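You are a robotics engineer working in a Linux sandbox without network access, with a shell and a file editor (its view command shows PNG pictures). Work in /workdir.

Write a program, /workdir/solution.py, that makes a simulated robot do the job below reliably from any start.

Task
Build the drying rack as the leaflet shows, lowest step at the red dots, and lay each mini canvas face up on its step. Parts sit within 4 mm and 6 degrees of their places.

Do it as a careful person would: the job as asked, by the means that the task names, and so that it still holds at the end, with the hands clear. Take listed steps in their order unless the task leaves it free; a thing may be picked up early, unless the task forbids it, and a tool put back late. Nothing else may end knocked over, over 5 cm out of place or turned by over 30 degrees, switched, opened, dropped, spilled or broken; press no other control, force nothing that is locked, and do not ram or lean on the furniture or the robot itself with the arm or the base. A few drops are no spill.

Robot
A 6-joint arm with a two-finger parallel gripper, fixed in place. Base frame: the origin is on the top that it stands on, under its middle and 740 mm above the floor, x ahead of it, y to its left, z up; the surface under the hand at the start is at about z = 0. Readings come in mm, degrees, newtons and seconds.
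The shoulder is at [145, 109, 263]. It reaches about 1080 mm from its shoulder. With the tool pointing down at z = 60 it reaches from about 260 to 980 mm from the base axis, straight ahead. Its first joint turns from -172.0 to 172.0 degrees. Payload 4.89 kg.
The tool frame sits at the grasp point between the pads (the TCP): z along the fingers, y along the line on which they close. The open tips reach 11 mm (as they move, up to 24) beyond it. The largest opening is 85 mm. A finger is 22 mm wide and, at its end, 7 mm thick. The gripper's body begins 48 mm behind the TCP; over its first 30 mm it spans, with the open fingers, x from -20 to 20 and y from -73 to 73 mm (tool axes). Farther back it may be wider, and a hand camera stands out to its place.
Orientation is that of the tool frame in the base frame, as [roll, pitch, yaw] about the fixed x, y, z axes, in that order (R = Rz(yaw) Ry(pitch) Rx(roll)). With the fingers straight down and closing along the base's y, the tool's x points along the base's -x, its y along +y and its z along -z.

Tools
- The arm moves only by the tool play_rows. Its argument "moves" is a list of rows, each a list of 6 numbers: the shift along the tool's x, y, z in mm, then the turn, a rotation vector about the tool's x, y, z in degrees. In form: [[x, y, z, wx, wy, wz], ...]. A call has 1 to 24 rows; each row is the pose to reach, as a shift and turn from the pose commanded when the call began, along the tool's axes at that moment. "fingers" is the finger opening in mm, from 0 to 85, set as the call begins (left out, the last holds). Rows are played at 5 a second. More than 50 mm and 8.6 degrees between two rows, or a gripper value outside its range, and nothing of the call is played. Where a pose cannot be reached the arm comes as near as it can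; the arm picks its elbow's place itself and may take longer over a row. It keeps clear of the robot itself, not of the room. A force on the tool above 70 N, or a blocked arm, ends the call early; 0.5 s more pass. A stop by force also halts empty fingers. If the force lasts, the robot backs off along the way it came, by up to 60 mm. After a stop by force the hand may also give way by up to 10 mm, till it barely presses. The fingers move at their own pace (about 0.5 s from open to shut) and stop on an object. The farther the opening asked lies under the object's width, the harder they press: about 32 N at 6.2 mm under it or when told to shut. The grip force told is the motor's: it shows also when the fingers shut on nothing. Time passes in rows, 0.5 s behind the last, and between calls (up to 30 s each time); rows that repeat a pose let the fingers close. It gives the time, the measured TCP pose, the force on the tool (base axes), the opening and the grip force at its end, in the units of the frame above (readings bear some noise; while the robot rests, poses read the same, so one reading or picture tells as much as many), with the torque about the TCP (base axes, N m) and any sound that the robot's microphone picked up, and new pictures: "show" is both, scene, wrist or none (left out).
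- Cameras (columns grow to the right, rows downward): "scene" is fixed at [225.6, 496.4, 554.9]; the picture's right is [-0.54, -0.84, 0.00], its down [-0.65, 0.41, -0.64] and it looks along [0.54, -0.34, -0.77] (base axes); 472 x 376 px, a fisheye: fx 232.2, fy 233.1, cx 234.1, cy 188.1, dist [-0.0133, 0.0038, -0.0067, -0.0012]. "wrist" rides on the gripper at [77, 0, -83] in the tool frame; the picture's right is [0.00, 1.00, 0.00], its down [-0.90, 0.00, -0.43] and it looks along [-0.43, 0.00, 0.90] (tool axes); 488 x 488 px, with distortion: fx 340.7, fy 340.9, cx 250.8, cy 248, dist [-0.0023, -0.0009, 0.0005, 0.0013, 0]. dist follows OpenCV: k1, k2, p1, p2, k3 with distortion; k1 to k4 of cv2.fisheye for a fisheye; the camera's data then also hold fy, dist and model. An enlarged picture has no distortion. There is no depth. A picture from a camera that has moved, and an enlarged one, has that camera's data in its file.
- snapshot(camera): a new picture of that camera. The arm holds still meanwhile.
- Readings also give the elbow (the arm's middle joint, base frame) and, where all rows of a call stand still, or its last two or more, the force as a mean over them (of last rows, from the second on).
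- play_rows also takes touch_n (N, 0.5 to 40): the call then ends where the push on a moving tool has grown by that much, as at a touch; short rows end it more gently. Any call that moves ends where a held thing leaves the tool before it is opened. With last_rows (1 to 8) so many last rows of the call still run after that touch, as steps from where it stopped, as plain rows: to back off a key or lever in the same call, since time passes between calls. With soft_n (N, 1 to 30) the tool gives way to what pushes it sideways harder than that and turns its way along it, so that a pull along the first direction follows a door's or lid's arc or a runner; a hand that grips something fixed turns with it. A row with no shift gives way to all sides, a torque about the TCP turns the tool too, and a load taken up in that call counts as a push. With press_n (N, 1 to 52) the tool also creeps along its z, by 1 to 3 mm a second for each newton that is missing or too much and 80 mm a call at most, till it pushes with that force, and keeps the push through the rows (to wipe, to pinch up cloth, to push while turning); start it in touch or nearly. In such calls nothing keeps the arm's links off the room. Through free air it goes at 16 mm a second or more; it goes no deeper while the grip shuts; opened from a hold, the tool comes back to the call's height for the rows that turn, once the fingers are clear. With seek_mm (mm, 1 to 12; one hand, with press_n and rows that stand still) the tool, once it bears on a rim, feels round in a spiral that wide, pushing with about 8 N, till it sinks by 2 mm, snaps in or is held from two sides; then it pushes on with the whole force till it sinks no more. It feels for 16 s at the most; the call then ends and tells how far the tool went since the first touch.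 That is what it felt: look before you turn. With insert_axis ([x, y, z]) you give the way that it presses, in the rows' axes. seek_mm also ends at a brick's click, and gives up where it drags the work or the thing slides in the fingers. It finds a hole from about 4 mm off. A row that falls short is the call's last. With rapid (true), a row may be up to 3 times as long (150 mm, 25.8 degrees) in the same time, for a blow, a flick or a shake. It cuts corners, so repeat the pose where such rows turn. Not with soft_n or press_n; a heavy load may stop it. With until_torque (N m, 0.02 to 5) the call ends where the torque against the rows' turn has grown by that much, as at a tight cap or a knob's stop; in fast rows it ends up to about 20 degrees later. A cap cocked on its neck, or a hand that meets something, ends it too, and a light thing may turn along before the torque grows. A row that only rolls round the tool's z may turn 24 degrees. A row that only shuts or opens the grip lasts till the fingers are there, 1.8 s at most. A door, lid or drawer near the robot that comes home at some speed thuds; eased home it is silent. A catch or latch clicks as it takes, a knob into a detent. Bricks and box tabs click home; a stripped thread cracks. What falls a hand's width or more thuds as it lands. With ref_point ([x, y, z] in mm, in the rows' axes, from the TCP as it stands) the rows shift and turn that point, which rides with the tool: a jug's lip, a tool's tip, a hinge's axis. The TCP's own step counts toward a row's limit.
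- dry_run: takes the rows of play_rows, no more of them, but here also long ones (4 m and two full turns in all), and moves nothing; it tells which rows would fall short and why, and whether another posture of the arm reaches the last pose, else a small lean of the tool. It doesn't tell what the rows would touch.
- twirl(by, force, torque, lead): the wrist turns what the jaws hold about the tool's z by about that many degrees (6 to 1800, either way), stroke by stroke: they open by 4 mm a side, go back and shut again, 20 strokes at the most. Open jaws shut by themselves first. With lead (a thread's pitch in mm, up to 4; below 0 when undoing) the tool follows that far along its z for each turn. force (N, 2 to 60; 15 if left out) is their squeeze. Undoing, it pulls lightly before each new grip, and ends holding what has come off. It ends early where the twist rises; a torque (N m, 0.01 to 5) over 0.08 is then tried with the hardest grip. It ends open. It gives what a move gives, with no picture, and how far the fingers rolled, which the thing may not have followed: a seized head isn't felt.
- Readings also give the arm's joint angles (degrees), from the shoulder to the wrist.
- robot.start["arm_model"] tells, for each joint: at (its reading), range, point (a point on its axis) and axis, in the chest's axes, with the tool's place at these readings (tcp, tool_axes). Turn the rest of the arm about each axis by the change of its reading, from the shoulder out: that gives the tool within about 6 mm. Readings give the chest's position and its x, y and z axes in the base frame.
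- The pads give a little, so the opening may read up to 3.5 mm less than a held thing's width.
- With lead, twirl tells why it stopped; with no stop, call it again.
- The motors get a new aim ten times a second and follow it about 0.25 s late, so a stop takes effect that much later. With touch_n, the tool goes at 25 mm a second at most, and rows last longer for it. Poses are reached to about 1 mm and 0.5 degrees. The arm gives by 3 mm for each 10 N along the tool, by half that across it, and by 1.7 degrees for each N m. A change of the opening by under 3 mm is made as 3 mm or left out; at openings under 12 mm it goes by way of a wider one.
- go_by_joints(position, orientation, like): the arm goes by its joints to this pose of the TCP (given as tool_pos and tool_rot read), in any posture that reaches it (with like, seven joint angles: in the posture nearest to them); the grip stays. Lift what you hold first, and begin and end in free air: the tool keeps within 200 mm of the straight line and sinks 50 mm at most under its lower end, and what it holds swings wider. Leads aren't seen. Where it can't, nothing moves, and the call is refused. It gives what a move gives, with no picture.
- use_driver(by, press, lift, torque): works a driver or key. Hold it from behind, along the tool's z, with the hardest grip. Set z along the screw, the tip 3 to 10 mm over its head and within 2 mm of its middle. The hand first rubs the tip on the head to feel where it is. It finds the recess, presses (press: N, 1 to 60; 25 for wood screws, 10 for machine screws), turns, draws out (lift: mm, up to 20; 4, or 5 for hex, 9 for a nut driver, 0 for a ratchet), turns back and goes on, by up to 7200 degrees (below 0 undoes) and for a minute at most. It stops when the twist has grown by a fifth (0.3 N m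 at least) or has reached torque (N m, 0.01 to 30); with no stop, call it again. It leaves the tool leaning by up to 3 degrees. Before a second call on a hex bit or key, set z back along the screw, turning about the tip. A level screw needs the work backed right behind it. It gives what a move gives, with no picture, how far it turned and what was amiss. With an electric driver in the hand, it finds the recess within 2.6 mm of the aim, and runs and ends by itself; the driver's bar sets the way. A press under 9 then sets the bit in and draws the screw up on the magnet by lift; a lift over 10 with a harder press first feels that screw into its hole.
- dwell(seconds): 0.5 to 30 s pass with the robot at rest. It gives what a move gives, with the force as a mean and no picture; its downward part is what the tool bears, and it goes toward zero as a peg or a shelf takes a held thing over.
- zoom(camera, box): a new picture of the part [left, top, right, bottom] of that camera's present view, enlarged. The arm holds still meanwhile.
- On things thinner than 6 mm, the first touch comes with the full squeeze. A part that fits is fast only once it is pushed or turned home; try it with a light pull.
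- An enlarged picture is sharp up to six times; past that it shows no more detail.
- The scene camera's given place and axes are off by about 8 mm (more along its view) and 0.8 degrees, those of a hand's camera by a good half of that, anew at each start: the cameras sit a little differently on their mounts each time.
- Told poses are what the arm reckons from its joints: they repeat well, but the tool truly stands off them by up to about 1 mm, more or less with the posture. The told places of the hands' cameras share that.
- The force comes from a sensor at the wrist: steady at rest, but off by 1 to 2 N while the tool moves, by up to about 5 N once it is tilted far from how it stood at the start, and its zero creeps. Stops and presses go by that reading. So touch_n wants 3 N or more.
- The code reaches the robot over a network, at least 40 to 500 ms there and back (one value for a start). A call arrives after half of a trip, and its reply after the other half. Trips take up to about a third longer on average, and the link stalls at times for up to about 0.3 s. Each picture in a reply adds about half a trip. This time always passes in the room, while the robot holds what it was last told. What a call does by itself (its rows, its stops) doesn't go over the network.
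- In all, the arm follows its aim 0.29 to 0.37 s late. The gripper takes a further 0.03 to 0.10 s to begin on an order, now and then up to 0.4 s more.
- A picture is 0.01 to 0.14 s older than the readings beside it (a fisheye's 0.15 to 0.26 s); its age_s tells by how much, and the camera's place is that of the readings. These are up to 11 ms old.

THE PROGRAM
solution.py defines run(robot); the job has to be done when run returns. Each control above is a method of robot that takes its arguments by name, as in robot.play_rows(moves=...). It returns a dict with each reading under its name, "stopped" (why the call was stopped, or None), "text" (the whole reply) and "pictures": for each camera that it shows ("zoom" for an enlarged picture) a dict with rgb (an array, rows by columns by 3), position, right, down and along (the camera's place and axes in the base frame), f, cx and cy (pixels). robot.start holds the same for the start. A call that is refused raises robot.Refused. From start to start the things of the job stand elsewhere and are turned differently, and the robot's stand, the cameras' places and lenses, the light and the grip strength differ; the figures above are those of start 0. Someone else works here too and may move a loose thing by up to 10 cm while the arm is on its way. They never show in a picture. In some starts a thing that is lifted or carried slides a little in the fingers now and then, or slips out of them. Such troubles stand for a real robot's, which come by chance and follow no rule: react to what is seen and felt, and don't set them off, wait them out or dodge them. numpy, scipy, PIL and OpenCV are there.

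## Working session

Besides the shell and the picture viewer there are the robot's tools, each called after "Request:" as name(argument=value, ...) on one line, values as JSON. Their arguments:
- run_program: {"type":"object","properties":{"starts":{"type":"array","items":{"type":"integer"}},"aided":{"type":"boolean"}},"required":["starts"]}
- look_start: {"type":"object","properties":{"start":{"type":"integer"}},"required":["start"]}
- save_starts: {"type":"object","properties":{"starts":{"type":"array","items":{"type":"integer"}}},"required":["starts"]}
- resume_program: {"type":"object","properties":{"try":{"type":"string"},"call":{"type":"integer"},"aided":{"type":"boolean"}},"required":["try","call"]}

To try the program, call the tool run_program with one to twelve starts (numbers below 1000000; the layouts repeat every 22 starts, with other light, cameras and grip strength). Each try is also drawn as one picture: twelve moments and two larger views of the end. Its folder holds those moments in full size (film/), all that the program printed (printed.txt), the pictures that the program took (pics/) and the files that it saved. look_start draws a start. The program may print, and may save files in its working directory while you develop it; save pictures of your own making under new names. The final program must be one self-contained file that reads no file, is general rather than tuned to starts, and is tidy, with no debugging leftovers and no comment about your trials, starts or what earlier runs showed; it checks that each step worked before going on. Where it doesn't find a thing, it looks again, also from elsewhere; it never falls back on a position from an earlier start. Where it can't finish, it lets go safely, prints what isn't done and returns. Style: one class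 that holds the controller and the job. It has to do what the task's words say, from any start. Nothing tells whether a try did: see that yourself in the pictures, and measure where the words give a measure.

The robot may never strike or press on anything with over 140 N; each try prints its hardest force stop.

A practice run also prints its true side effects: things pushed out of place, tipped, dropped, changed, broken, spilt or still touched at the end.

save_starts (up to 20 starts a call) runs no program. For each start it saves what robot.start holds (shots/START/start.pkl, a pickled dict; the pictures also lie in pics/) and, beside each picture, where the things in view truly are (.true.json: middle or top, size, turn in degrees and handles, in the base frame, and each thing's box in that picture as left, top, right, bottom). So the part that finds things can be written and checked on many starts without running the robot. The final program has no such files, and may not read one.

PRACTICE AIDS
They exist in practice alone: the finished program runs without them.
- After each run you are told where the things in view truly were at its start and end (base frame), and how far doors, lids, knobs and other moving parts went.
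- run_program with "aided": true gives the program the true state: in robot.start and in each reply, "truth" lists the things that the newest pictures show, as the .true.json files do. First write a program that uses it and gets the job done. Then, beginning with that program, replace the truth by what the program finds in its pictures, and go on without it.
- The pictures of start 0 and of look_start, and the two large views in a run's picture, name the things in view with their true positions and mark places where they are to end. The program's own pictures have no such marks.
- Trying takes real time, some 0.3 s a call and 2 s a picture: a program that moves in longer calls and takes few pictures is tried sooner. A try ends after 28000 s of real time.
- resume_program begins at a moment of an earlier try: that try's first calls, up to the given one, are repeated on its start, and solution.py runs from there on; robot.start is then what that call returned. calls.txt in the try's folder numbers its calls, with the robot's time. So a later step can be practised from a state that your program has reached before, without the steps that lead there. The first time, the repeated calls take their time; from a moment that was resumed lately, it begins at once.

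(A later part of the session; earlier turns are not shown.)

```bash
cd /workdir && sed -n 1,360p dev/p5_job.py
```

```text
# ---------------------------------------------------------------- the controller and the job

ZOOM = [70, 15, 420, 365]
SURVEY = ((-68, 55), (-60, 0), (-20, 0), (20, 0), (60, 0), (72, -45))
BASE_VIEWS = ((0, 400, (0, 0), 0), (75, 400, (0, 0), 0), (-75, 400, (0, 0), 0),
              (0, 340, (20, 0), 80), (0, 340, (-20, 0), -80), (0, 340, (0, 20), 0))
TWO_SIDES, OTHER_SIDES = ((-12, -10), (12, 10)), ((20, -20), (-20, 10))
ALL_SIDES = ((-30, -10), (0, -40), (30, -10), (0, 30))
VIEW_TURNS = np.array(list(product(range(-40, 41, 10), range(-50, 31, 10), range(-180, 180, 30))))
BETWEEN_PADS = (1, 0, 1, 0, 1, 0)
LINK_RADII = (55, 55, 55, 45, 45, 45)
HAND_MARKS = ((0, 0, 0), (0, 0, -240), (80, 0, -96))
TOLERANCE, MOST_TRIES, LONGEST_SLIDE = 3.2, 14, 46


class Trouble(Exception):
    """Something did not go as planned."""


class NoWay(Trouble):
    """The arm has no clear way to a pose."""


class NoGrip(Trouble):
    """There is no room for the hand at a part."""


class Unseen(Trouble):
    """A part cannot be found."""


def backed(poses, distance):
    """Tool poses drawn back in the plane of the fingers, as steeply upward as it allows."""
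    poses, across = np.array(poses), poses[..., :3, 1]
    poses[..., :3, 3] += distance * unit(UP - across * across[..., 2:])
    return poses


def misfit(kind, pose, goal):
    """How far a part's gauge points are from where they should be."""
    return min(norm(apply(pose - goal @ twin, kind.gauge), axis=1).max() for _, twin in kind.twins)


class Job:
    """The arm's controller and the job that it does."""

    def __init__(self, robot):
        self.robot, self.readings = robot, {}
        self.note(robot.start)
        self.aim = self.tool
        self.hub = np.add(robot.start["chest position"], robot.start["arm_model"]["point"][0])
        self.mount = inv(self.tool) @ camera_pose(robot.start["pictures"]["wrist"])
        self.cast, self.table, self.bare, self.base = 0.0, None, None, None
        self.walls, self.things, self.shunned = [], [], []
        self.held, self.hints, self.shaken, self.doubts = None, {}, False, 0
        self.steps = leaflet_steps()
        self.random = np.random.default_rng(0)

    # ------------------------------------------------------------ moving

    def note(self, reply):
        self.readings.update(reply)
        self.tool = shift(*self.readings["tool_pos"])
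        self.tool[:3, :3] = Rotation.from_euler("xyz", self.readings["tool_rot"], degrees=True).as_matrix()
        self.gap = float(np.clip(self.readings["finger_gap"], 0, 85))

    def play(self, poses, **options):
        """Moves through the poses and tells whether nothing stopped the arm."""
        start, stopped = self.aim, None
        for first in range(0, len(poses), 24):
            part = np.array(poses[first:first + 24])
            self.note(self.robot.play_rows(moves=untwist(inv(self.aim) @ part).tolist(), **options))
            self.aim, stopped = part[-1], self.readings["stopped"]
            if stopped:
                break
        if not stopped and apart(self.aim, self.tool)[0] > 1.5:
            self.note(self.robot.play_rows(moves=[[0] * 6] * 2))
        if stopped or apart(self.aim, self.tool)[0] > 1.5 or apart(self.aim, start)[0] > 100:
            self.aim = self.tool
        if self.held and self.gap < self.held.gaps[1] - 4.5:
            lost, self.held = self.held, None
            self.hints[lost.kind.name], self.shaken = (self.tool @ lost.grip)[:3, 3], True
            raise Trouble(f"the {lost.kind.name} slipped out")
        return not stopped

    def move(self, goal, step=34.0):
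        if not self.play(line(self.aim, goal, step)):
            raise Trouble(self.readings["stopped"])

    def feel(self, goal, force=5):
        """Moves slowly until something is touched and tells how far is left to go."""
        untouched = self.play(line(self.aim, goal, 1.6), touch_n=force)
        left = apart(self.tool, goal)[0]
        if untouched and left > 3:
            self.shunned.append(shift(z=40) @ goal)
        return left

    def fingers(self, opening):
        self.play([self.aim] * 3, fingers=opening)

    def room(self, poses, gaps=None, skip=None):
        """For tool poses, the margins to the robot itself and to everything around it: those of the hand
        as it is, with its load, or else those of the bare hand as it shuts from one gap to another."""
        load = np.zeros((0, 3))
        if self.held and not gaps:
            load = apply(self.held.grip, self.held.kind.edges(500 * UP).mean(1)[::2])
        own, links = posture(poses, self.hub, load)
        centres, radii = hand_spheres(*(gaps or (self.gap, self.gap)))
        points = np.concatenate([apply(poses, np.vstack([centres, load])), links], -2)
        free = points[..., 2]
        for corner, inward in self.walls:
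            free = np.minimum(free, (points[..., :2] - corner) @ inward)
        free = np.minimum(free, to_things(points, self.others(skip)))
        return np.array([own, (free - np.r_[radii, np.zeros(len(load)), LINK_RADII]).min(-1)])

    def shun(self, poses):
        """An extra cost for tool poses like those to which no way was found."""
        marks = apply(poses, HAND_MARKS)
        return sum(200 * np.exp(-(norm(marks - apply(pose, HAND_MARKS), axis=-1).max(-1) / 60) ** 2) for pose in self.shunned)

    def routes(self, goal):
        """Ways out, up, round and down to a pose, the short ones first; a load is drawn in before it is swung round."""
        ends = np.array([self.aim, goal])
        places = np.array([about_hub(end, self.hub) for end in ends])
        heights = {tuple(np.maximum(places[:, 2], height)) for height in (110, 150, 190, 230, 270, 320, 380, 450, 520)}
        drawn_in = min(places[1, 1] - places[0, 1], 0) if self.held else 0
        outward = list(product({0, 70, 150, -80, -170, drawn_in}, (0, 70, 150, -80, -170), [0]))
        outward += [(out, last, out) for out, last in product((70, 150), (0, 70))]
        for height, out, long_way in sorted(product(heights, outward, (False, True)), key=lambda way: (
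                sum(way[0]) + np.abs(np.subtract(way[1], (drawn_in, 0, 0))).sum() + 250 * way[2])):
            aside = moved_to(ends[0], places[0] + [0, out[2], 0], self.hub)
            up, over = moved_to(ends, np.c_[places[:, 0], places[:, 1] + out[:2], height], self.hub)
            legs = (line(ends[0], aside), line(aside, up), sweep(up, over, self.hub, long_way), line(over, goal))
            yield np.concatenate([leg for leg in legs if max(apart(leg[0], leg[-1])) > 1e-3] + [[goal]])

    def reachable(self, path):
        rows = untwist(inv(self.aim) @ path[np.linspace(0, len(path) - 1, min(len(path), 24)).round().astype(int)])
        for before, turned in zip(rows[:, 3:], rows[1:, 3:]):
            if norm(turned - before) > 180:
                turned -= 360 * unit(turned)
        try:
            return "would fall short" not in self.robot.dry_run(moves=rows.tolist())["text"]
        except self.robot.Refused:
            return False

    def clear_routes(self, goal):
        """The ways to a pose that keep well clear of everything, and after them those that nearly do."""
        ends = np.array([self.aim, goal])
        at_ends = self.room(ends)
        wanted = np.array([[15], [35 if self.held else 25]])

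        def shortfall(path, most=wanted):
            away = norm(path[:, :3, 3] - ends[:, None, :3, 3], axis=-1)
            needed = np.minimum((at_ends[..., None] - 2 + [[[0.05]], [[0.15]]] * away).min(1), most)
            return (np.maximum(needed - self.room(path), 0) * [[2], [1]]).sum(0)

        tight = []
        for path in self.routes(goal):
            lack = norm(shortfall(path))
            if lack:
                tight.append((lack, path))
            else:
                yield path
        for rank, (_, path) in enumerate(sorted(tight, key=itemgetter(0))[:12]):
            path = bent(path, shortfall, self.random) if rank < 3 else path
            if not shortfall(path, wanted / 4).any():
                yield path

    def travel(self, goal):
        path = next((path for path in islice(self.clear_routes(goal), 16) if self.reachable(path)), None)
        if path is None:
            self.shunned.append(goal)
            raise NoWay("there is no clear way")
        if not self.play(path):
            raise Trouble(self.readings["stopped"])

    # ------------------------------------------------------------ looking

    def look(self, zoom=False):
        reply = self.robot.zoom(camera="wrist", box=ZOOM) if zoom else self.robot.snapshot(camera="wrist")
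        self.note(reply)
        view = make_view(reply["pictures"]["zoom" if zoom else "wrist"], self.tool, self.mount, self.gap)
        view.colours = colours(view, self.cast)
        return view

    def look_at(self, target, distance, tilt=(0, 0), spin=0):
        """An enlarged view of a point, tilted and spun about as asked."""
        azimuth = about_hub(shift(*target), self.hub)[0]
        zeros = np.zeros((len(VIEW_TURNS), 5))
        cameras = (shift(*target) @ turn("z", azimuth) @ twist(np.c_[zeros[:, :3], VIEW_TURNS[:, :2], zeros[:, 0]])
                   @ twist(np.c_[zeros, VIEW_TURNS[:, 2]]) @ DOWN @ turn("z", 90) @ shift(z=-distance) @ turn("x", -10))
        poses = cameras @ inv(self.mount)
        costs = norm(VIEW_TURNS[:, :2] - tilt, axis=1) + abs((VIEW_TURNS[:, 2] - spin + 180) % 360 - 180) / 4
        costs += 3 * np.maximum([[25], [45]] - self.room(poses), 0).sum(0)
        sight = apply(self.mount, np.outer((0.35, 0.55, 0.75), distance * UP))
        costs += np.maximum(10 - posture(poses, self.hub, sight)[0], 0)
        for _ in range(5):
            with suppress(NoWay):
                self.travel(poses[np.argmin(costs + self.shun(poses))])
                return self.look(zoom=True)
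        raise NoWay("the place cannot be looked at")

    def look_round(self, target, distance, tilts=TWO_SIDES):
        return [self.look_at(target, distance, tilt) for tilt in tilts]

    def survey(self, offset=0):
        """Views of the whole table from high up."""
        views = []
        for azimuth, spin in SURVEY[::1 if about_hub(self.aim, self.hub)[0] < 0 else -1]:
            for nearer in (0, 6, 12):
                with suppress(NoWay):
                    self.travel(shift(*self.hub[:2]) @ turn("z", azimuth + offset - nearer * np.sign(azimuth))
                                @ shift(360, 0, 600) @ turn("y", 3) @ DOWN @ turn("z", spin))
                    views.append(self.look())
                    break
        if not views:
            raise NoWay("the table cannot be looked over")
        return views

    def others(self, skip):
        return [thing for thing in self.things if thing is not skip]

    def solids(self, skip=None):
        return [(thing.pose, box) for thing in self.others(skip) for box in thing.kind.boxes]

    def find_rack(self, views):
        """Finds the table, the leaflet and the base, and measures the camera's place on the hand by the base."""
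        self.cast = colour_cast(views)
        for view in views:
            view.colours = colours(view, self.cast)
        self.table, self.bare = table_top(views)
        self.walls = [(a, unit(b - a)[::-1] * [-1, 1]) for a, b in zip(self.table, np.roll(self.table, -1, 0))
                      if norm(b - a) > 300 and to_segment(self.hub[:2], a, b) > 300]
        self.things = [SimpleNamespace(kind=STAND, pose=np.eye(4))]
        bases = [pose for pose, score in search(views, BASE.marks, 0, self.table, self.solids(), 1, 2) if score > 0.9]
        if not bases:
            raise Trouble("the base is not to be seen")
        base = SimpleNamespace(kind=BASE, pose=bases[0])
        self.things.append(base)
        for foot, _ in search(views, LEAFLET.marks, 0, self.table, self.solids(), 1, 3):
            sheet, _ = fit(views, LEAFLET, foot @ LEAFLET_SHEET, (25, 25, 0, 0, 0, 5), frame=foot)
            self.things.append(SimpleNamespace(kind=LEAFLET, pose=sheet))
        close = [self.look_at(apply(base.pose, [(0, aside, BASE_TOP)])[0], distance, tilt, spin)
                 for aside, distance, tilt, spin in BASE_VIEWS]
        rim = apply(base.pose, BASE.edges(UP).mean(1))
        far = [view for view in views if sample(view.free, project(view, rim)).mean() > 0.7]
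        mount, pose, quality = calibrate(close + far, self.mount, base.pose)
        dots = [share(close, "red", apply(pose @ turn("z", spin), BASE.marks[-1][2])) for spin in (0, 180)]
        if quality < 0.5 or abs(dots[0] - dots[1]) < 0.2:
            raise Trouble("the base or its red dots cannot be made out")
        self.mount, self.base = mount, base
        base.pose = pose @ turn("z", 180 * np.argmax(dots))
        for view in views:
            view.camera = view.tool @ mount

    def loose(self, kind):
        """The known parts of a kind that are not in their places."""
        return [thing for thing in self.things
                if thing.kind is kind and not any(step.thing is thing for step in self.steps)]

    def missing(self, kind):
        return sum(step.kind is kind and not step.thing for step in self.steps) - len(self.loose(kind))

    def forget(self, thing):
        self.things = self.others(thing)

    def mislay(self, thing):
        """Forgets a part, but for the place where to look for it first."""
        self.forget(thing)
        self.hints[thing.kind.name] = thing.pose[:3, 3]

    def candidates(self, views, kind, count):
        found = [one for height in kind.heights for one in search(views, kind.marks, height, self.table, self.solids(), count)]
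        return sorted(found, key=lambda one: -one[1])

    def level_fits(self, views, kind, centre):
        """Poses and qualities of the parts of a kind that may stand near a point as they usually do."""
        return [fit(views, kind, guess, (12, 8, 0, 0, 0, 4), self.solids())
                for guess, score in self.candidates(views, kind, self.missing(kind) + 2)
                if score > 0.45 and norm(guess[:2, 3] - centre[:2]) < 130]

    def adopt(self, views, kind, fits):
        """Notes as many of the good fits as parts of the kind are missing."""
        for pose, quality in sorted(fits, key=itemgetter(1), reverse=True):
            known = [apart(thing.pose, pose)[0] for thing in self.things if thing.kind is kind]
            if quality > 0.4 and self.missing(kind) > 0 and min(known, default=99) > 15:
                self.things.append(SimpleNamespace(kind=kind, pose=self.right_way(views, kind, pose)))

    def inspect(self, kind, centre):
        views = self.look_round([*centre[:2], kind.boxes[0][5] + kind.heights[0]], 340)
        self.adopt(views, kind, self.level_fits(views, kind, centre))

    def recover(self, kind, far_views):
        """Finds a missing part, however it lies, from views that show it from afar."""
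        count = self.missing(kind)
        for rough in hunt([evidence(view, kind, self.things) for view in far_views], kind, self.table, 120)[:3]:
            centre = apply(rough, skin(kind)[0]).mean(0)
            views = self.look_round(centre, 350, ALL_SIDES)
            clues = [evidence(view, kind, self.things) for view in views]
            fits = [free_fit(views, kind, guess, self.things) for guess in hunt(clues, kind, self.table, 12)[:3]]
            fits += [(pose, quality + 0.06) for pose, quality in self.level_fits(views, kind, centre)]
            fits = [(self.right_way(views, kind, pose), quality) for pose, quality in fits]
            self.adopt(views, kind, sorted((one for one in fits if plausible(clues, kind, one[0])), key=itemgetter(1))[-1:])
            if self.missing(kind) < count:
                return

    def right_way(self, views, kind, pose):
        """Of the poses in which a part has the same outline, the one that its colours speak for, or the most upright."""
        def likeness(cost, one):
            solids = [(one, box) for box in kind.boxes] + self.solids()
            return 0.01 * one[2, 2] - cost + sum(weight * share(views, colour, apply(one, points), solids, 0.15)
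                                                 for weight, colour, points in kind.tells)

        return max(((cost, pose @ flip) for cost, flip in kind.flips), key=lambda way: likeness(*way))[1]

    def find(self, kind, views):
        """Inspects the likeliest places in the survey's views until no part of the kind is missing."""
        places = [pose[:3, 3] for pose, _ in self.candidates(views, kind, self.missing(kind) + 2)]
        for _ in range(3):
            if self.missing(kind) <= 0 or not places:
                return
            group = [place for place in places[:len(kind.heights) * self.missing(kind)] if norm(place - places[0]) < 200]
            centre = np.mean(group, 0) if len(group) > 2 else places[0]
            self.inspect(kind, centre)
            places = [place for place in places if norm(place - centre) > 100]

    def nearest_loose(self, kind):
        """A part of the kind to take next; a missing one is sought where it was last seen, and then everywhere."""
        hint = self.hints.pop(kind.name, None)
        if self.missing(kind) > 0 and hint is not None:
            self.recover(kind, self.look_round([*hint[:2], 40], 450))
        if not self.loose(kind):
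            views = self.survey(self.random.uniform(-6, 6))
            self.recover(kind, views)
            self.find(kind, views)
        if not self.loose(kind):
            raise Unseen(f"no {kind.name} is to be seen")
        return min(self.loose(kind), key=lambda thing: apart(thing.pose, self.base.pose)[0])

    def check_base(self, views):
        """Follows the base if it has been moved."""
        base, solids = self.base, self.solids(self.base)
        pose, quality = fit(views, BASE, base.pose, (4, 4, 0, 0, 0, 1.5), solids)
        if quality < 0.4:
            pose, quality = max((fit(views, BASE, base.pose @ shift(x, y), (30, 30, 0, 0, 0, 15), solids)
                                 for x, y in product((0, -60, 60), repeat=2)), key=itemgetter(1))
        if quality > 0.45 and misfit(TRAY, pose, base.pose) > 1.2:
            base.pose = pose

    def sighting(self, step, views):
        """The pose of a step's part if the views show it at or near its place."""
        kind, solids = step.kind, self.solids()
        usual = np.minimum(kind.play, (2, 2, 0.7, 0.5, 0.4, 1))
        pose, quality = refit(views, kind, self.base.pose @ step.place, usual, kind.play, solids)
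        _, colour, points = kind.marks[0]
        if quality + 0.5 * share(views, colour, apply(pose, points), solids) > 0.64:
            return self.right_way(views, kind, pose)
        return None
```

```bash
cd /workdir && sed -n 360,710p dev/p5_job.py
```

```text
        return None

    def review(self, steps):
        """Checks that the parts of these steps are in their places, and reopens the steps where two looks deny it."""
        centre = apply(self.base.pose, [(0, 0, 90)])[0]
        views = self.look_round(centre, 340)
        self.check_base(views)
        for step in steps:
            thing, goal = step.thing, self.base.pose @ step.place
            self.forget(thing)
            pose = self.sighting(step, views)
            if (pose is None or misfit(step.kind, pose, goal) > TOLERANCE) and len(views) == len(TWO_SIDES):
                self.things.append(thing)
                views = views + self.look_round(centre, 310, OTHER_SIDES)
                self.forget(thing)
                pose = self.sighting(step, views)
            if pose is None:
                step.thing, self.hints[step.kind.name] = None, goal[:3, 3]
            else:
                thing.pose = pose
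                self.things.append(thing)
                step.thing = thing if misfit(step.kind, pose, goal) < TOLERANCE else None

    # ------------------------------------------------------------ handling

    def grip_costs(self, thing, poses, taking=False, least=-0.5):
        """For poses of a part, how awkward each of its grips is there; infinite where the hand has not the least room."""
        kind = thing.kind
        tools = np.array(poses)[:, None] @ np.array([grip.take if taking else grip.hold for grip in kind.grips])
        costs = np.full(tools.shape[:2], np.inf)
        for gaps in {grip.gaps for grip in kind.grips}:
            usable = [grip.gaps == gaps for grip in kind.grips] & (tools[..., 2, 2] < -0.3) & (abs(tools[..., 2, 1]) < 0.8)
            usable[usable] = (self.room(tools[usable], gaps, thing) > [[1], [least]]).all(0)
            way = np.array([backed(tools[usable], distance) for distance in (0, kind.hover, kind.hover + 30)]
                           + [shift(z=kind.lift + height) @ tools[usable] for height in (0, 80)])
            own, free = self.room(way, gaps, thing)
            awkward = (3 * np.maximum(18 - own[:-1].min(0), 0) + 6 * np.maximum(5 - free[:-1].min(0), 0)
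                       + 2 * np.clip(20 - free[-1], 0, 30) + self.shun(way[2]))
            costs[usable] = np.where((own[:-1].min(0) > 1) & (free[:-1].min(0) > least), awkward, np.inf)
        return costs

    def comes_free(self, thing, grip):
        """Whether a part can be raised in a grip without taking others along."""
        tool = thing.pose @ grip.take
        way = np.array([backed(tool, distance) for distance in range(10, 130, 6)]) @ inv(tool) @ thing.pose
        loose = [other for other in self.others(thing) if other.kind is RAIL or other.kind in CANVASES]
        return to_things(apply(way, skin(thing.kind)[0]), loose).min() > -4

    def plan(self, thing, goal, chance):
        """The best grip for taking a part towards a goal, the pose to leave it in, and whether that is the goal;
        where no grip serves at both ends, the part is set down on the table on its way, once or twice."""
        kind = thing.kind
        plain = np.array([grip.cost for grip in kind.grips]) + chance * self.random.random(len(kind.grips))
        for least in (-0.5, -3):
            here = self.grip_costs(thing, [thing.pose], True, least)[0]
            here[[k for k in np.flatnonzero(np.isfinite(here)) if not self.comes_free(thing, kind.grips[k])]] = np.inf
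            if np.isfinite(here).any():
                break
        else:
            raise NoGrip(f"the {kind.name} cannot be gripped")
        poses = [goal @ twin for _, twin in kind.twins]
        onward = plain + self.grip_costs(thing, poses) + [[cost] for cost, _ in kind.twins]
        for stops in range(3):
            if np.isfinite(here + onward).any():
                pose, grip = np.unravel_index((here + onward).argmin(), onward.shape)
                return kind.grips[grip], poses[pose], stops == 0
            if stops == 0:
                poses, effort = self.free_spots(thing)
                between = self.grip_costs(thing, poses)
            onward = plain + between + (effort + (between + onward.min(0)).min(1))[:, None]
        raise NoGrip(f"the {kind.name} cannot be brought to its place")

    def free_spots(self, thing):
        """Poses on the bare table, within easy reach, in which a part can be set down, and their costs."""
        places = np.array([shift(*self.hub[:2]) @ turn("z", azimuth) @ shift(radius)
                           for azimuth, radius in product(range(-90, 91, 4), range(340, 701, 20))])
        points = places[:, :3, 3]
        free = np.minimum(sample(self.bare, (points[:, 1::-1] - CORNER[::-1]) / CELL), to_things(points, self.others(thing)))
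        costs = norm(points - thing.pose[:3, 3], axis=1) / 30 + np.maximum(150 - free, 0)
        poses, efforts = [], []
        for _ in range(3):
            best = costs.argmin()
            for spin, (k, rest) in product(range(0, 360, 30), enumerate(thing.kind.rests)):
                poses.append(places[best] @ turn("z", spin) @ rest)
                ends = apply(poses[-1], thing.kind.edges(500 * UP).mean(1))
                margin = sample(self.bare, (ends[:, 1::-1] - CORNER[::-1]) / CELL).min()
                efforts.append(costs[best] + 10 * max(25 - margin, 0) + 60 * (k > 0))
            costs[norm(points - points[best], axis=1) < 90] = np.inf
        return poses, np.array(efforts)

    def feel_grip(self, swing=0.5):
        """Looks how the held part sits between the fingers, in which it may well have swung by so many
        degrees, and tells whether that is known; where the light is poor time and again, the last hold is trusted."""
        held, views = self.held, [self.look()]
        pads = self.tool @ shift(z=tip_reach(self.gap) - 6)
        guess, slid = self.tool @ held.grip, (10, 1.2, 26, 0.3, 12, 0.6)
        pose, quality = refit(views, held.kind, guess, (1.5, 1.2, 1.2, 0.2, swing, 0.6), slid, frame=self.tool)
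        if quality < 0.42:
            swung = max((fit(views, held.kind, pads @ turn("y", angle) @ inv(pads) @ guess, slid, frame=pads)
                         for angle in (-80, -60, -40, -20, 20, 40, 60, 80)), key=itemgetter(1))
            pose, quality = swung if swung[1] > max(quality + 0.1, 0.42) else (pose, quality)
        if quality > 0.35:
            held.grip = twist(untwist(inv(self.tool) @ pose @ inv(held.grip)) * BETWEEN_PADS) @ held.grip
            return True
        self.doubts += 1
        return self.doubts > 4

    def hand_fits(self, goal):
        """Whether there is room for the hand when the part, as it sits in the fingers now, is at a goal."""
        tool = goal @ inv(self.held.grip)
        return tool[2, 2] < -0.3 and (self.room(np.array([tool, backed(tool, 40)]), self.held.gaps) > -2).all()

    def pick(self, thing, grip):
        """Takes a part, once a look from just above shows that it is still there."""
        kind, (opening, width) = thing.kind, grip.gaps
        self.fingers(opening)
        self.travel(backed(thing.pose @ grip.take, kind.hover + 30))
        self.move(backed(thing.pose @ grip.take, kind.hover), 8)
        pose, quality = fit([self.look()], kind, thing.pose, (2.7, 2.7, 0, 0, 0, 1.5), self.solids(thing),
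                            frame=shift(*thing.pose[:3, 3]))
        if quality > 0.35:
            thing.pose = pose
            self.move(backed(pose @ grip.take, kind.hover), 8)
        if quality > 0.35 and self.feel(pose @ grip.take) < 1.5:
            self.fingers(width - 7)
            if abs(self.gap + 1.5 - width) < 3:
                self.forget(thing)
                self.held = SimpleNamespace(kind=kind, grip=inv(grip.hold), gaps=grip.gaps, taken=pose @ grip.take,
                                            origin=pose @ grip.take @ inv(grip.hold))
                self.move(backed(self.aim, kind.lift), 6)
                return
            self.fingers(opening)
        self.move(backed(self.aim, kind.hover + 30), 10)
        self.mislay(thing)
        raise Trouble(f"the {kind.name} is not where it was")

    def seat(self, goal):
        """Lowers the held part until it bears, shifting it a little where it catches; tells whether it got down."""
        kind = self.held.kind
        for x, y in ((0, 0), (0, 0), (1.3, 0), (-1.3, 0), (0, 1.2), (0, -1.2)):
            if not self.hand_fits(goal):
                break
            tool = goal @ shift(x, y) @ inv(self.held.grip)
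            if apart(self.aim, tool)[1] > 8:
                self.move(shift(z=kind.lift) @ tool, 8)
            self.move(shift(z=kind.entry) @ tool, 8)
            self.feel(shift(z=-5) @ tool)
            if -3.4 < self.tool[2, 3] - tool[2, 3] < kind.drop:
                return True
            self.move(shift(z=kind.lift) @ tool, 8)
            if not self.feel_grip(4):
                break
        return False

    def release(self):
        """Opens the fingers, draws the hand back and notes where the part was left."""
        held, self.held = self.held, None
        thing = SimpleNamespace(kind=held.kind, pose=self.tool @ held.grip)
        self.things.append(thing)
        self.fingers(held.gaps[0])
        self.move(backed(self.aim, held.kind.hover + 25), 10)
        return thing

    def carry(self, thing, grip, goal):
        """Takes a part to a goal, watching how it sits in the fingers."""
        kind = thing.kind
        self.pick(thing, grip)
        if not self.feel_grip() or apart(inv(self.held.grip), grip.hold)[0] > kind.slack:
            raise Trouble(f"the {kind.name} slid in the fingers")
        self.travel(shift(z=kind.lift) @ goal @ inv(self.held.grip))
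        if not self.feel_grip() or not self.seat(goal):
            self.shaken = True
            raise Trouble(f"the {kind.name} does not go down in its place")
        return self.release()

    def put_back(self):
        """Returns the held part to where it came from."""
        held = self.held
        if apart(self.aim, backed(held.taken, held.kind.lift))[0] > 10:
            with suppress(NoWay):
                self.travel(shift(z=80) @ self.aim)
            self.travel(shift(z=held.kind.lift + 70) @ held.taken)
        if self.feel_grip() and self.seat(held.origin):
            self.release()
        else:
            self.feel(shift(z=-3) @ held.taken)
            self.mislay(self.release())

    def let_go(self):
        """Puts a held part back or, failing that, down on what is under it."""
        with suppress(Trouble):
            if self.held:
                self.put_back()
        with suppress(Trouble):
            if self.held:
                self.feel(shift(z=-self.aim[2, 3]) @ self.aim)
                self.mislay(self.release())

    # ------------------------------------------------------------ the job

    def exposed(self):
        """The steps that are done and whose parts nothing lies on."""
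        return [step for step in self.steps if step.thing and not any(self.steps[k].thing for k in step.covers)]

    def next_step(self):
        """The first open step that is still worth a try and needs no step that is open."""
        blocked = set()
        for k, step in enumerate(self.steps):
            if not step.thing:
                if k not in blocked and step.tries < MOST_TRIES:
                    return step
                blocked.update(step.covers)
        return None

    def bring(self, thing, goal, chance):
        """Carries a part to a goal and returns it; where that takes a new grip, it is left on the way for now."""
        grip, place, final = self.plan(thing, goal, chance)
        thing = self.carry(thing, grip, place)
        if final:
            return thing
        self.mislay(thing)
        return None

    def dig_out(self, thing, step):
        """Takes the rails and canvases near a fallen part back to where they lay, until it can follow them."""
        column = apply(np.array([shift(z=z) for z in range(0, 130, 6)]) @ thing.pose, skin(thing.kind)[0])
        while True:
            near = [(to_things(column, [other.thing]).min(), other) for other in self.exposed()
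                    if other.kind is RAIL or other.kind in CANVASES]
            near = [other for distance, other in sorted(near, key=itemgetter(0)) if distance < 60]
            for other in near:
                with suppress(NoGrip):
                    plan = self.plan(other.thing, other.home, 0)
                    taken, other.thing = other.thing, None
                    self.carry(taken, *plan[:2])
                    break
            else:
                self.mislay(thing)
                raise NoGrip(f"the {thing.kind.name} cannot be gripped")
            with suppress(NoGrip):
                self.bring(thing, step.home, 0)
                return

    def do(self, step):
        """Brings a part to the step's place, or nearer to it; after a mishap the rack is looked over first."""
        thing, goal = self.nearest_loose(step.kind), self.base.pose @ step.place
        if misfit(step.kind, thing.pose, goal) < TOLERANCE:
            step.thing = thing
            return
        if self.shaken:
            clear = [other for other in self.exposed()
                     if to_things(apply(other.thing.pose, skin(other.kind)[0]), [thing]).min() > 35]
            self.shaken = len(clear) < len(self.exposed())
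            self.review(clear)
            if self.next_step() is not step:
                return
        if step.home is None or thing.pose[2, 3] < 15 and thing.pose[2, 2] > 0.9995:
            step.home = thing.pose
        try:
            step.thing = self.bring(thing, goal, 8 * step.tries)
        except NoGrip:
            self.dig_out(thing, step)
        if step.thing:
            self.review([step])

    def slide_needed(self):
        """How far the base has to slide back for the rack to be clear of the robot's own stand."""
        corners = np.vstack([apply(step.place, step.kind.edges(500 * UP).reshape(-1, 3)) for step in self.steps])
        for distance in range(LONGEST_SLIDE):
            if to_box(apply(self.base.pose @ shift(distance), corners), PLATE[:4] + (0, 300)).min() > 2:
                return distance
        return LONGEST_SLIDE

    def slide_base(self, distance):
        """Pushes the base straight back with shut fingers at the inside of its rear rim."""
        tools = np.array([self.base.pose @ shift(88, 0, 31.5) @ turn("z", spin) @ DOWN @ shift(z=-tip_reach(0))
                          for spin in (90, -90)])
        tool = tools[np.argmax(np.minimum(self.room(shift(z=40) @ tools), 60).sum(0) - self.shun(tools))]
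        back = self.base.pose[:3, 0]
        self.fingers(0)
        self.travel(shift(z=40) @ tool)
        self.move(shift(z=12) @ tool, 8)
        if self.feel(tool) < 1.5:
            self.feel(shift(*back * (distance + 13)) @ tool, 30)
            self.base.pose = self.base.pose @ shift(max(back @ (self.tool - tool)[:3, 3] - 10, 0))
            self.move(shift(*back * -6) @ self.aim, 3)
        self.move(shift(z=50) @ self.aim, 10)
        self.review([])

    def prepare(self):
        """Finds the base and the parts, from other places if the first look is not enough."""
        self.move(shift(z=max(380 - self.aim[2, 3], 0)) @ self.aim)
        for offset in (0, 6, -6):
            try:
                views = self.survey(offset)
                self.find_rack(views)
                break
            except Trouble as trouble:
                print("Looking round:", trouble)
        else:
            raise Trouble("the base is not to be found")
        for kind in (SIDE, RAIL, TRAY, *CANVASES):
            with suppress(Trouble):
                self.find(kind, views)

    def make_room(self):
        start = self.base.pose
        for _ in range(3):
            distance = self.slide_needed()
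            if distance:
                with suppress(Trouble):
                    self.slide_base(min(distance + 2, max(LONGEST_SLIDE - apart(start, self.base.pose)[0], 0)))

    def build(self):
        told = None
        while step := self.next_step():
            effort = 1
            try:
                self.do(step)
                if not self.next_step() or self.next_step().kind is CANVASES[0] and step.kind is RAIL:
                    self.review(self.exposed())
            except Trouble as trouble:
                if str(trouble) != told:
                    told = str(trouble)
                    print(f"Taking up the {step.kind.name} again: {told}")
                effort = {NoWay: 0.4, NoGrip: 4, Unseen: 3}.get(type(trouble), 1)
                self.let_go()
            step.tries += effort

    def run(self):
        try:
            self.prepare()
            self.make_room()
            self.build()
        except (Trouble, self.robot.Refused) as trouble:
            print("Giving up:", trouble)
            self.let_go()
        undone = [step.kind.name for step in self.steps if not step.thing]
        print("Not in place: " + ", ".join(undone) if undone else "The rack is built and the canvases lie on it.")


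def run(robot):
    Job(robot).run()
```

```bash
cd /workdir && cat dev/hooks.py dev/mk.py dev/lib2.py dev/rep.py dev/ed.py dev/build.sh; ls runs/030*
```

```text
# ---- practice hooks (not part of the final file)
import pickle, time, traceback
LOG = []
def _truth(job):
    return [(t['name'], t['centre'], t['yaw'], t['tilt'], t['foot_top_z']) for t in job.readings.get('truth') or []]
def _wrap(name, show):
    inner = getattr(Job, name)
    def outer(self, *a, **k):
        t0 = time.process_time(); r = err = None
        try:
            r = inner(self, *a, **k); return r
        except Exception as e:
            err = repr(e); raise
        finally:
            try: extra = show(self, a, k, r)
            except Exception as e: extra = repr(e)
            LOG.append(dict(f=name, t=self.readings['time'], cpu=time.process_time() - t0, tool=self.tool.copy(), gap=self.gap, force=self.readings['ft_force'], stopped=self.readings['stopped'], err=err, x=extra, truth=_truth(self), calls=CALLS[0]))
    setattr(Job, name, outer)
CALLS = [0]; LAST = [0]; NV = [0]
def _view(s, a, k, r):
    r.n = NV[0]; NV[0] += 1
    return dict(n=r.n, png=cv2.imencode('.png', r.rgb.astype(np.uint8))[1], focal=r.focal, centre=r.centre, dist=r.dist, mount=s.mount, cast=s.cast)
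_things = lambda s: [(getattr(t.kind, 'name', 'base' if t.kind is BASE else 'stand' if t.kind is STAND else 'leaflet'), t.pose.copy(), any(p.thing is t for p in s.steps)) for t in s.things]
_wrap('look', _view)
_wrap('play', lambda s, a, k, r: dict(n=len(a[0]), opt=k, goal=np.array(a[0][-1])))
_wrap('reachable', lambda s, a, k, r: r or dict(text=LAST[0]['text'][:260], goal=a[0][-1]))
_wrap('travel', lambda s, a, k, r: None)
_wrap('find_rack', lambda s, a, k, r: dict(rack=s.base and s.base.pose, mount=s.mount, table=s.table, bare=s.bare.astype(np.uint8), things=_things(s)))
_wrap('inspect', lambda s, a, k, r: dict(kind=a[0].name, things=_things(s)))
_wrap('recover', lambda s, a, k, r: dict(kind=a[0].name, things=_things(s)))
_wrap('slide_base', lambda s, a, k, r: dict(d=a[0], rack=s.base.pose))
_wrap('review', lambda s, a, k, r: dict(things=_things(s)))
_wrap('plan', lambda s, a, k, r: dict(kind=a[0].kind.name, pose=a[0].pose, r=r and (r[0].take, r[1], r[2], r[0].gaps)))
_wrap('pick', lambda s, a, k, r: dict(kind=a[0].kind.name))
_wrap('feel_grip', lambda s, a, k, r: dict(kind=s.held.kind.name, grip=s.held.grip.copy()))
_wrap('seat', lambda s, a, k, r: dict(kind=s.held.kind.name, ok=r, left=(s.tool @ s.held.grip - a[0])[:3, 3]))
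_wrap('release', lambda s, a, k, r: dict(kind=r.kind.name, pose=r.pose))
_wrap('do', lambda s, a, k, r: dict(kind=a[0].kind.name, ok=bool(a[0].thing), things=_things(s), hints=dict(s.hints)))
_fit = fit
def fit(views, shape, guess, spread, solids=(), frame=None):
    r = _fit(views, shape, guess, spread, solids, frame)
    LOG.append(dict(f='fit', kind=getattr(shape, 'name', 'other'), views=[v.n for v in views], guess=guess, spread=spread, solids=list(solids), frame=frame, pose=r[0], q=r[1]))
    return r
_search = search
def search(views, marks, height, *a, **k):
    r = _search(views, marks, height, *a, **k)
    LOG.append(dict(f='search', views=[v.n for v in views], colour=marks[0][1], height=height, r=r)); return r
_hunt = hunt
def hunt(views, kind, *a):
    r = _hunt(views, kind, *a); LOG.append(dict(f='hunt', kind=kind.name, views=[v.view.n for v in views], r=r[:4])); return r
STATE = None; DROPS = []; SCRIPT = None
_travel = Job.travel
def _dropping(self, goal):
    """DROPS: [kind word, nth carry to skip, share of the way, offset] -> opens the fingers there"""
    d = next((d for d in DROPS if self.held and d[0] in self.held.kind.name), None)
    if not d: return _travel(self, goal)
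    if apart(self.aim, goal)[0] < 85: return _travel(self, goal)
    DROPS.remove(d)
    if d[1] is None: return _travel(self, goal)
    path = next(p for p in self.clear_routes(goal) if self.reachable(p))
    self.play(path[:max(1, int(round(d[1] * len(path))))])
    if len(d) > 2:
        c = shift(*(self.tool @ self.held.grip)[:3, 3]); self.move(c @ twist(d[2]) @ inv(c) @ self.aim)
    self.robot.play_rows(moves=[[0] * 6] * 3, fingers=min(85, self.held.gaps[1] + 25)); self.fingers(0)
Job.travel = _dropping
def _resume(robot):
    import base64, zlib
    st = pickle.loads(zlib.decompress(base64.b64decode(STATE))); CALLS[0] = st['calls']
    j = Job.__new__(Job); j.robot, j.readings = robot, dict(st['readings']); j.note(robot.start); j.aim = j.tool
    j.hub = np.array([60., 0, 263]); j.steps = leaflet_steps(); j.random = np.random.default_rng(0); j.held = None; j.shunned = []
    j.shaken, j.doubts = False, 0
    for k in ("mount", "cast", "table", "walls", "hints"): setattr(j, k, st[k])
    j.bare = st['bare'].astype(np.float32)
    kinds = dict({k.name: k for k in (TRAY, SIDE, RAIL, *CANVASES)}, base=BASE, leaflet=LEAFLET, stand=STAND)
    j.things = [SimpleNamespace(kind=kinds[n], pose=p) for n, p, _ in st['things']]
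    j.base = [t for t in j.things if t.kind is BASE][0]
    for t, (n, p, placed) in zip(j.things, st['things']):
        if placed: min((s for s in j.steps if s.kind is t.kind), key=lambda s: apart(j.base.pose @ s.place, p)[0]).thing = t
    LOG.append(dict(f='find_rack', t=0, cpu=0, calls=0, err=None, tool=j.tool, gap=j.gap, truth=[], x=dict(rack=j.base.pose, mount=j.mount, table=j.table, bare=st['bare'], things=_things(j))))
    if SCRIPT: SCRIPT(j)
    else:
        j.prepare = lambda: None
        if j.steps[0].thing: j.make_room = lambda: None
        j.run()
class _Count:
    def __init__(s, robot): s._r = robot
    def __getattr__(s, n):
        v = getattr(s._r, n)
        if n in ('start', 'Refused'): return v
        def call(**k):
            CALLS[0] += 1; LAST[0] = v(**k); return LAST[0]
        return call
RANDOM = None
def run(robot):
    if RANDOM: DROPS[:] = RANDOM(np.random.default_rng(int(abs(sum(robot.start['pictures']['scene']['position'])) * 1000)))
    if DROPS: print('drops', [(d[0], d[1] and round(d[1], 2)) for d in DROPS if d[1]])
    try:
        if STATE: _resume(_Count(robot))
        else: Job(_Count(robot)).run()
    except Exception: print(traceback.format_exc()[-900:])
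    finally: pickle.dump(LOG, open('log.pkl', 'wb'))
"""mk.py RUN|- IDX 'extra code' : builds solution.py with hooks; with RUN, embeds the state after log entry IDX and prints the call"""
import subprocess,base64,zlib
exec(open('/workdir/dev/lib2.py').read())
subprocess.run('/workdir/dev/build.sh',check=True); out=open('/workdir/solution.py','a')
if sys.argv[1]!='-':
    L=log(sys.argv[1]); i=int(sys.argv[2]); j=job_at(L,i+1); e=L[i]
    name=lambda k:getattr(k,'name','base' if k is BASE else 'stand' if k is STAND else 'leaflet')
    st=dict(calls=e['calls'],mount=j.mount,cast=j.cast,table=j.table,walls=j.walls,bare=j.bare.astype(np.uint8),hints=e['x'].get('hints',{}),readings=dict(stopped=None,tool_pos=list(e['tool'][:3,3]),tool_rot=list(Rotation.from_matrix(e['tool'][:3,:3]).as_euler('xyz',True)),finger_gap=e['gap'],ft_force=[0,0,0],time=e['t']),
        things=[(name(t.kind),t.pose,any(s.thing is t for s in j.steps)) for t in j.things])
    out.write('STATE = %r\n'%base64.b64encode(zlib.compress(pickle.dumps(st)))); print('resume at call',e['calls'],e['f'],e['x'].get('kind'))
if len(sys.argv)>3: out.write(sys.argv[3]+'\n')
exec(open('/workdir/dev/rep.py').read().split("if __name__")[0])
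def crop(v,items,centre,half,k=4):
    im=draw(v,items,k); c=(project(v,np.array([centre]))[0]*k).astype(int); h=half*k
    im=cv2.copyMakeBorder(im,h,h,h,h,0); return im[c[1]:c[1]+2*h,c[0]:c[0]+2*h]
KINDS=dict(KIND,base=BASE)
def job_at(L,i):
    """offline Job with the knowledge logged before entry i"""
    j=Job.__new__(Job); j.hub=np.array([60.,0,263]); j.steps=leaflet_steps(); j.random=np.random.default_rng(0); j.held=None; j.hints={}; j.shaken=False; j.doubts=0; j.shunned=[]
    r=[e['x'] for e in L if e['f']=='find_rack'][-1]; j.table=r['table']; j.mount=r['mount']
    j.bare=(r['bare'] if 'bare' in r else table_top([view(L,n) for n in range(6)])[1]).astype(np.float32)
    j.walls=[(a, unit(b - a)[::-1] * [-1, 1]) for a, b in zip(j.table, np.roll(j.table, -1, 0)) if norm(b - a) > 300 and to_segment(j.hub[:2], a, b) > 300]
    th=[e['x']['things'] for e in L[:i] if e['f'] in('review','inspect','find_rack','do','recover') and isinstance(e['x'],dict) and 'things' in e['x']][-1]
    j.things=[SimpleNamespace(kind=KINDS.get(n) or (STAND if np.allclose(p,np.eye(4)) else LEAFLET),pose=p) for n,p,_ in th]
    j.base=[t for t in j.things if t.kind is BASE][0]
    e=[e for e in L[:i+1] if 'tool' in e][-1]; j.aim=j.tool=e['tool']; j.gap=e['gap']; j.cast=[e['x']['cast'] for e in L if e['f']=='look'][-1]
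    for t,(n,p,placed) in zip(j.things,th):
        if placed: min((s for s in j.steps if s.kind is t.kind),key=lambda s:apart(j.base.pose@s.place,p)[0]).thing=t
    return j
import sys,glob,pickle,re
sys.path.insert(0,'/workdir'); from mont import mont
exec(''.join(open(f'/workdir/dev/{n}.py').read() for n in ('p1_geom','p2_parts','p3_vision','p4_search','p5_job')))
np.set_printoptions(precision=1,suppress=True,linewidth=220)
KIND={k.name:k for k in (TRAY,SIDE,RAIL,*CANVASES)}
KEY={'tray':'drip tray','side':'stepped side','rail':'wooden rail',**{c.name:c.shows[0]+' mini canvas' for c in CANVASES}}
def log(run): return pickle.load(open(glob.glob(f'/workdir/runs/*{run}')[0]+'/log.pkl','rb'))
def tposes(e,name):
    out=[]
    for n,c,y,tilt,ft in e['truth']:
        if n==KEY[name]:
            out.append(shift(*c)@turn('z',y) if name=='rail' else shift(*c)@turn('z',y+180) if 'canvas' in n else shift(c[0],c[1],ft[0])@turn('z',y+90))
    return out
def terr(e,name,T):
    Ts=tposes(e,name)
    if not Ts: return '-'
    X=min((X@turn('z',f) for X in Ts for f in((0,180) if name in('rail','tray') else (0,))),key=lambda X:apart(X,T)[0]+20*norm(X[:3,0]-T[:3,0]))
    d=inv(X)@T; return '[%.1f %.1f %.1f p%.1f y%.1f]'%(*d[:3,3],-np.degrees(np.arcsin(d[2,0])),heading(d))
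def view(L,n):
    e=[e for e in L if e['f']=='look' and isinstance(e['x'],dict) and e['x']['n']==n][0];x=e['x']
    m=[e['x']['mount'] for e in L if e['f']=='find_rack'][-1]
    v=make_view(dict(rgb=cv2.imdecode(x['png'],1),f=x['focal'][0],fy=x['focal'][1],cx=x['centre'][0],cy=x['centre'][1],dist=x['dist']),e['tool'],m,e['gap'])
    v.colours=colours(v,[e['x']['cast'] for e in L if e['f']=='look'][-1]); v.e=e; v.n=n; return v
def draw(v,items=(),k=2,solids=()):
    im=cv2.resize((v.rgb*(.5+.5*v.free[...,None])+(1-v.free[...,None])*[0,0,60]).clip(0,255).astype(np.uint8),None,fx=k,fy=k,interpolation=cv2.INTER_CUBIC)
    for shape,pose,col in items:
        e=apply(pose,np.array(shape.edges(apply(inv(pose),[v.camera[:3,3]])[0]),float))
        ok=~hidden(e.mean(1),v.camera[:3,3],[*solids,*((pose,b) for b in shape.boxes)])
        for a,b in (project(v,e[ok])+.5)*k-.5:
            if min(a.min(),b.min())>-900: cv2.line(im,tuple((16*(a*.8+b*.2)).astype(int)),tuple((16*(b*.8+a*.2)).astype(int)),col,1,cv2.LINE_AA,4)
    return im
def detail(L,a=0,b=10**9):
    last=None
    for i,e in enumerate(L):
        f=e['f']
        if f=='look': last=e
        if not a<=i<b: continue
        if f=='fit':
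            if e['kind']!='other' and tuple(e['spread'])!=(6,6,6,5,5,5): print(i,' fit',e['kind'],e['views'],'q%.2f'%e['q'],'moved',untwist(inv(e['guess'])@e['pose']),terr(last,e['kind'],e['pose']))
        elif f=='search': print(i,' search',e['colour'],e['views'][0],[round(s,2) for _,s in e['r']])
        elif f=='play':
            if e['stopped'] or 'touch_n' in e['x']['opt'] or 'fingers' in e['x']['opt']: print(i,' play',e['x']['opt'],'left',(e['tool']-e['x']['goal'])[:3,3],'gap',e['gap'],e['force'],(e['stopped'] or '')[:40],e['err'] or '')
        elif f=='reachable':
            if e['x'] is not True and L[i-1]['f']!='reachable': print(i,' short',e['x'] and e['x']['text'])
        elif f=='plan' and e['x']['r']: print(i,'PLAN',e['x']['kind'],e['x']['r'][2],'grip',untwist(inv(DOWN)@e['x']['r'][0]),'to',untwist(e['x']['r'][1]),'cpu%.0f'%e['cpu'])
        elif f=='hunt': print(i,' hunt',e['views'],[apply(p,[(0,0,64*(e['kind']=='side'))])[0] for p in e['r']])
        elif f=='recover': print(i,'RECOVER cpu%.0f'%e['cpu'],e['err'] or '',[(apply(p,[(0,0,64*(n=='side'))])[0],'tilt %.0f yaw %.0f'%(np.degrees(np.arccos(p[2,2])),heading(p))) for n,p,pl in e['x']['things'] if n==e['x']['kind'] and not pl],'truth',[t[1:4] for t in e['truth'] if t[0]==KEY[e['x']['kind']]][:2])
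        elif f in('seat','do','find_rack','inspect','slide_base') or e['err']: print(i,f.upper(),'t%.0f call %d cpu%.0f'%(e['t'],e['calls'],e['cpu']),e['err'] or '',*([e['x']['ok'],e['x']['left']] if f=='seat' and isinstance(e['x'],dict) else []))
BASES=[(310,67,0),(310,-133,0),(310,-333,0),(384,55,45),(313,125,45),(243,196,45),(267,-172,-45)]
def brief(run):
    L=log(run); out=[]; s=''
    for i,e in enumerate(L):
        f=e['f']
        if f=='find_rack' and e['x']['rack'] is not None:
            r=e['x']['rack']; b=min(BASES,key=lambda b:norm(r[:2,3]-b[:2])); out.append('rack%s %s'%(b,untwist(inv(shift(*b[:2])@turn('z',b[2]))@r)[[0,1,2,5]]))
        elif f=='seat' and isinstance(e['x'],dict): s+=' z%.1f'%e['x']['left'][2]
        elif f=='feel_grip' and isinstance(e['x'],dict) and (L[i-1]['q']>L[i-2]['q']+.07 and apart(L[i-1]['guess'],L[i-1]['pose'])[0]>3 or max(L[i-2]['q'],L[i-1]['q'])<.4): s+=' (hand q%.2f/%.2f %s)'%(L[i-2]['q'],L[i-1]['q'],terr(e,e['x']['kind'],e['tool']@e['x']['grip']))
        elif f=='reachable' and e['x'] is not True: s+='!'
        elif f=='plan' and e['x']['r'] and not e['x']['r'][2]: s+=' staged'
        elif f=='recover': s+=' rec'
        elif f=='play' and 'touch_n' in e['x']['opt']: s+='.'
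        elif f=='do':
            bad=e['err'] or not e['x']['ok']
            s=re.sub('!!+',lambda m:'!%d'%len(m[0]),s); out.append(e['x']['kind'][:4]+s+(' <<%d %s>>'%(i,(e['err'] or 'open')[9:70]) if bad else '')); s=''
    print(run,'t%.0f'%[e['t'] for e in L if 't' in e][-1],' | '.join(out))
if __name__=='__main__':
    if sys.argv[1]=='b':
        for d in sorted(glob.glob(f'/workdir/runs/{sys.argv[2]}*')): brief(d.split('/')[-1])
    else: detail(log(sys.argv[1]),*map(int,sys.argv[2:]))
import re
class F:
    def __init__(s,n): s.p='/workdir/dev/'+n+'.py'; s.s=open(s.p).read()
    def __enter__(s): return s
    def __exit__(s,t,*a):
        if t is None: open(s.p,'w').write(s.s)
    def rep(s,a,b):
        assert s.s.count(a)==1,(s.s.count(a),a); s.s=s.s.replace(a,b)
    def func(s,name,new):
        a=s.s.index(f'    def {name}('); m=re.search(r'\n\n(    def |    # ---|\ndef )',s.s[a:])
        s.s=s.s[:a]+new.strip('\n')+s.s[a+m.start():]
    def top(s,name,new):
        a=s.s.index(f'\ndef {name}(')+1; m=re.search(r'\n\n\n',s.s[a:]+'\n\n')
        s.s=s.s[:a]+new.strip('\n')+s.s[a+m.start():]
#!/bin/sh
# build.sh [final]
cd /workdir/dev
cat p1_geom.py p2_parts.py p3_vision.py p4_search.py p5_job.py > ../solution.py
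[ "$1" = final ] || cat hooks.py >> ../solution.py
cd .. && python3 -c "import solution" && rm -rf __pycache__ && wc -l solution.py
runs/030_start3:
calls.txt
film
film.png
log.pkl
pics
printed.txt
solution.py

runs/030_start6:
calls.txt
film
film.png
log.pkl
pics
printed.txt
solution.py

runs/030_start7:
calls.txt
film
film.png
log.pkl
pics
printed.txt
solution.py

runs/030_start8:
calls.txt
film
film.png
log.pkl
pics
printed.txt
solution.py
```

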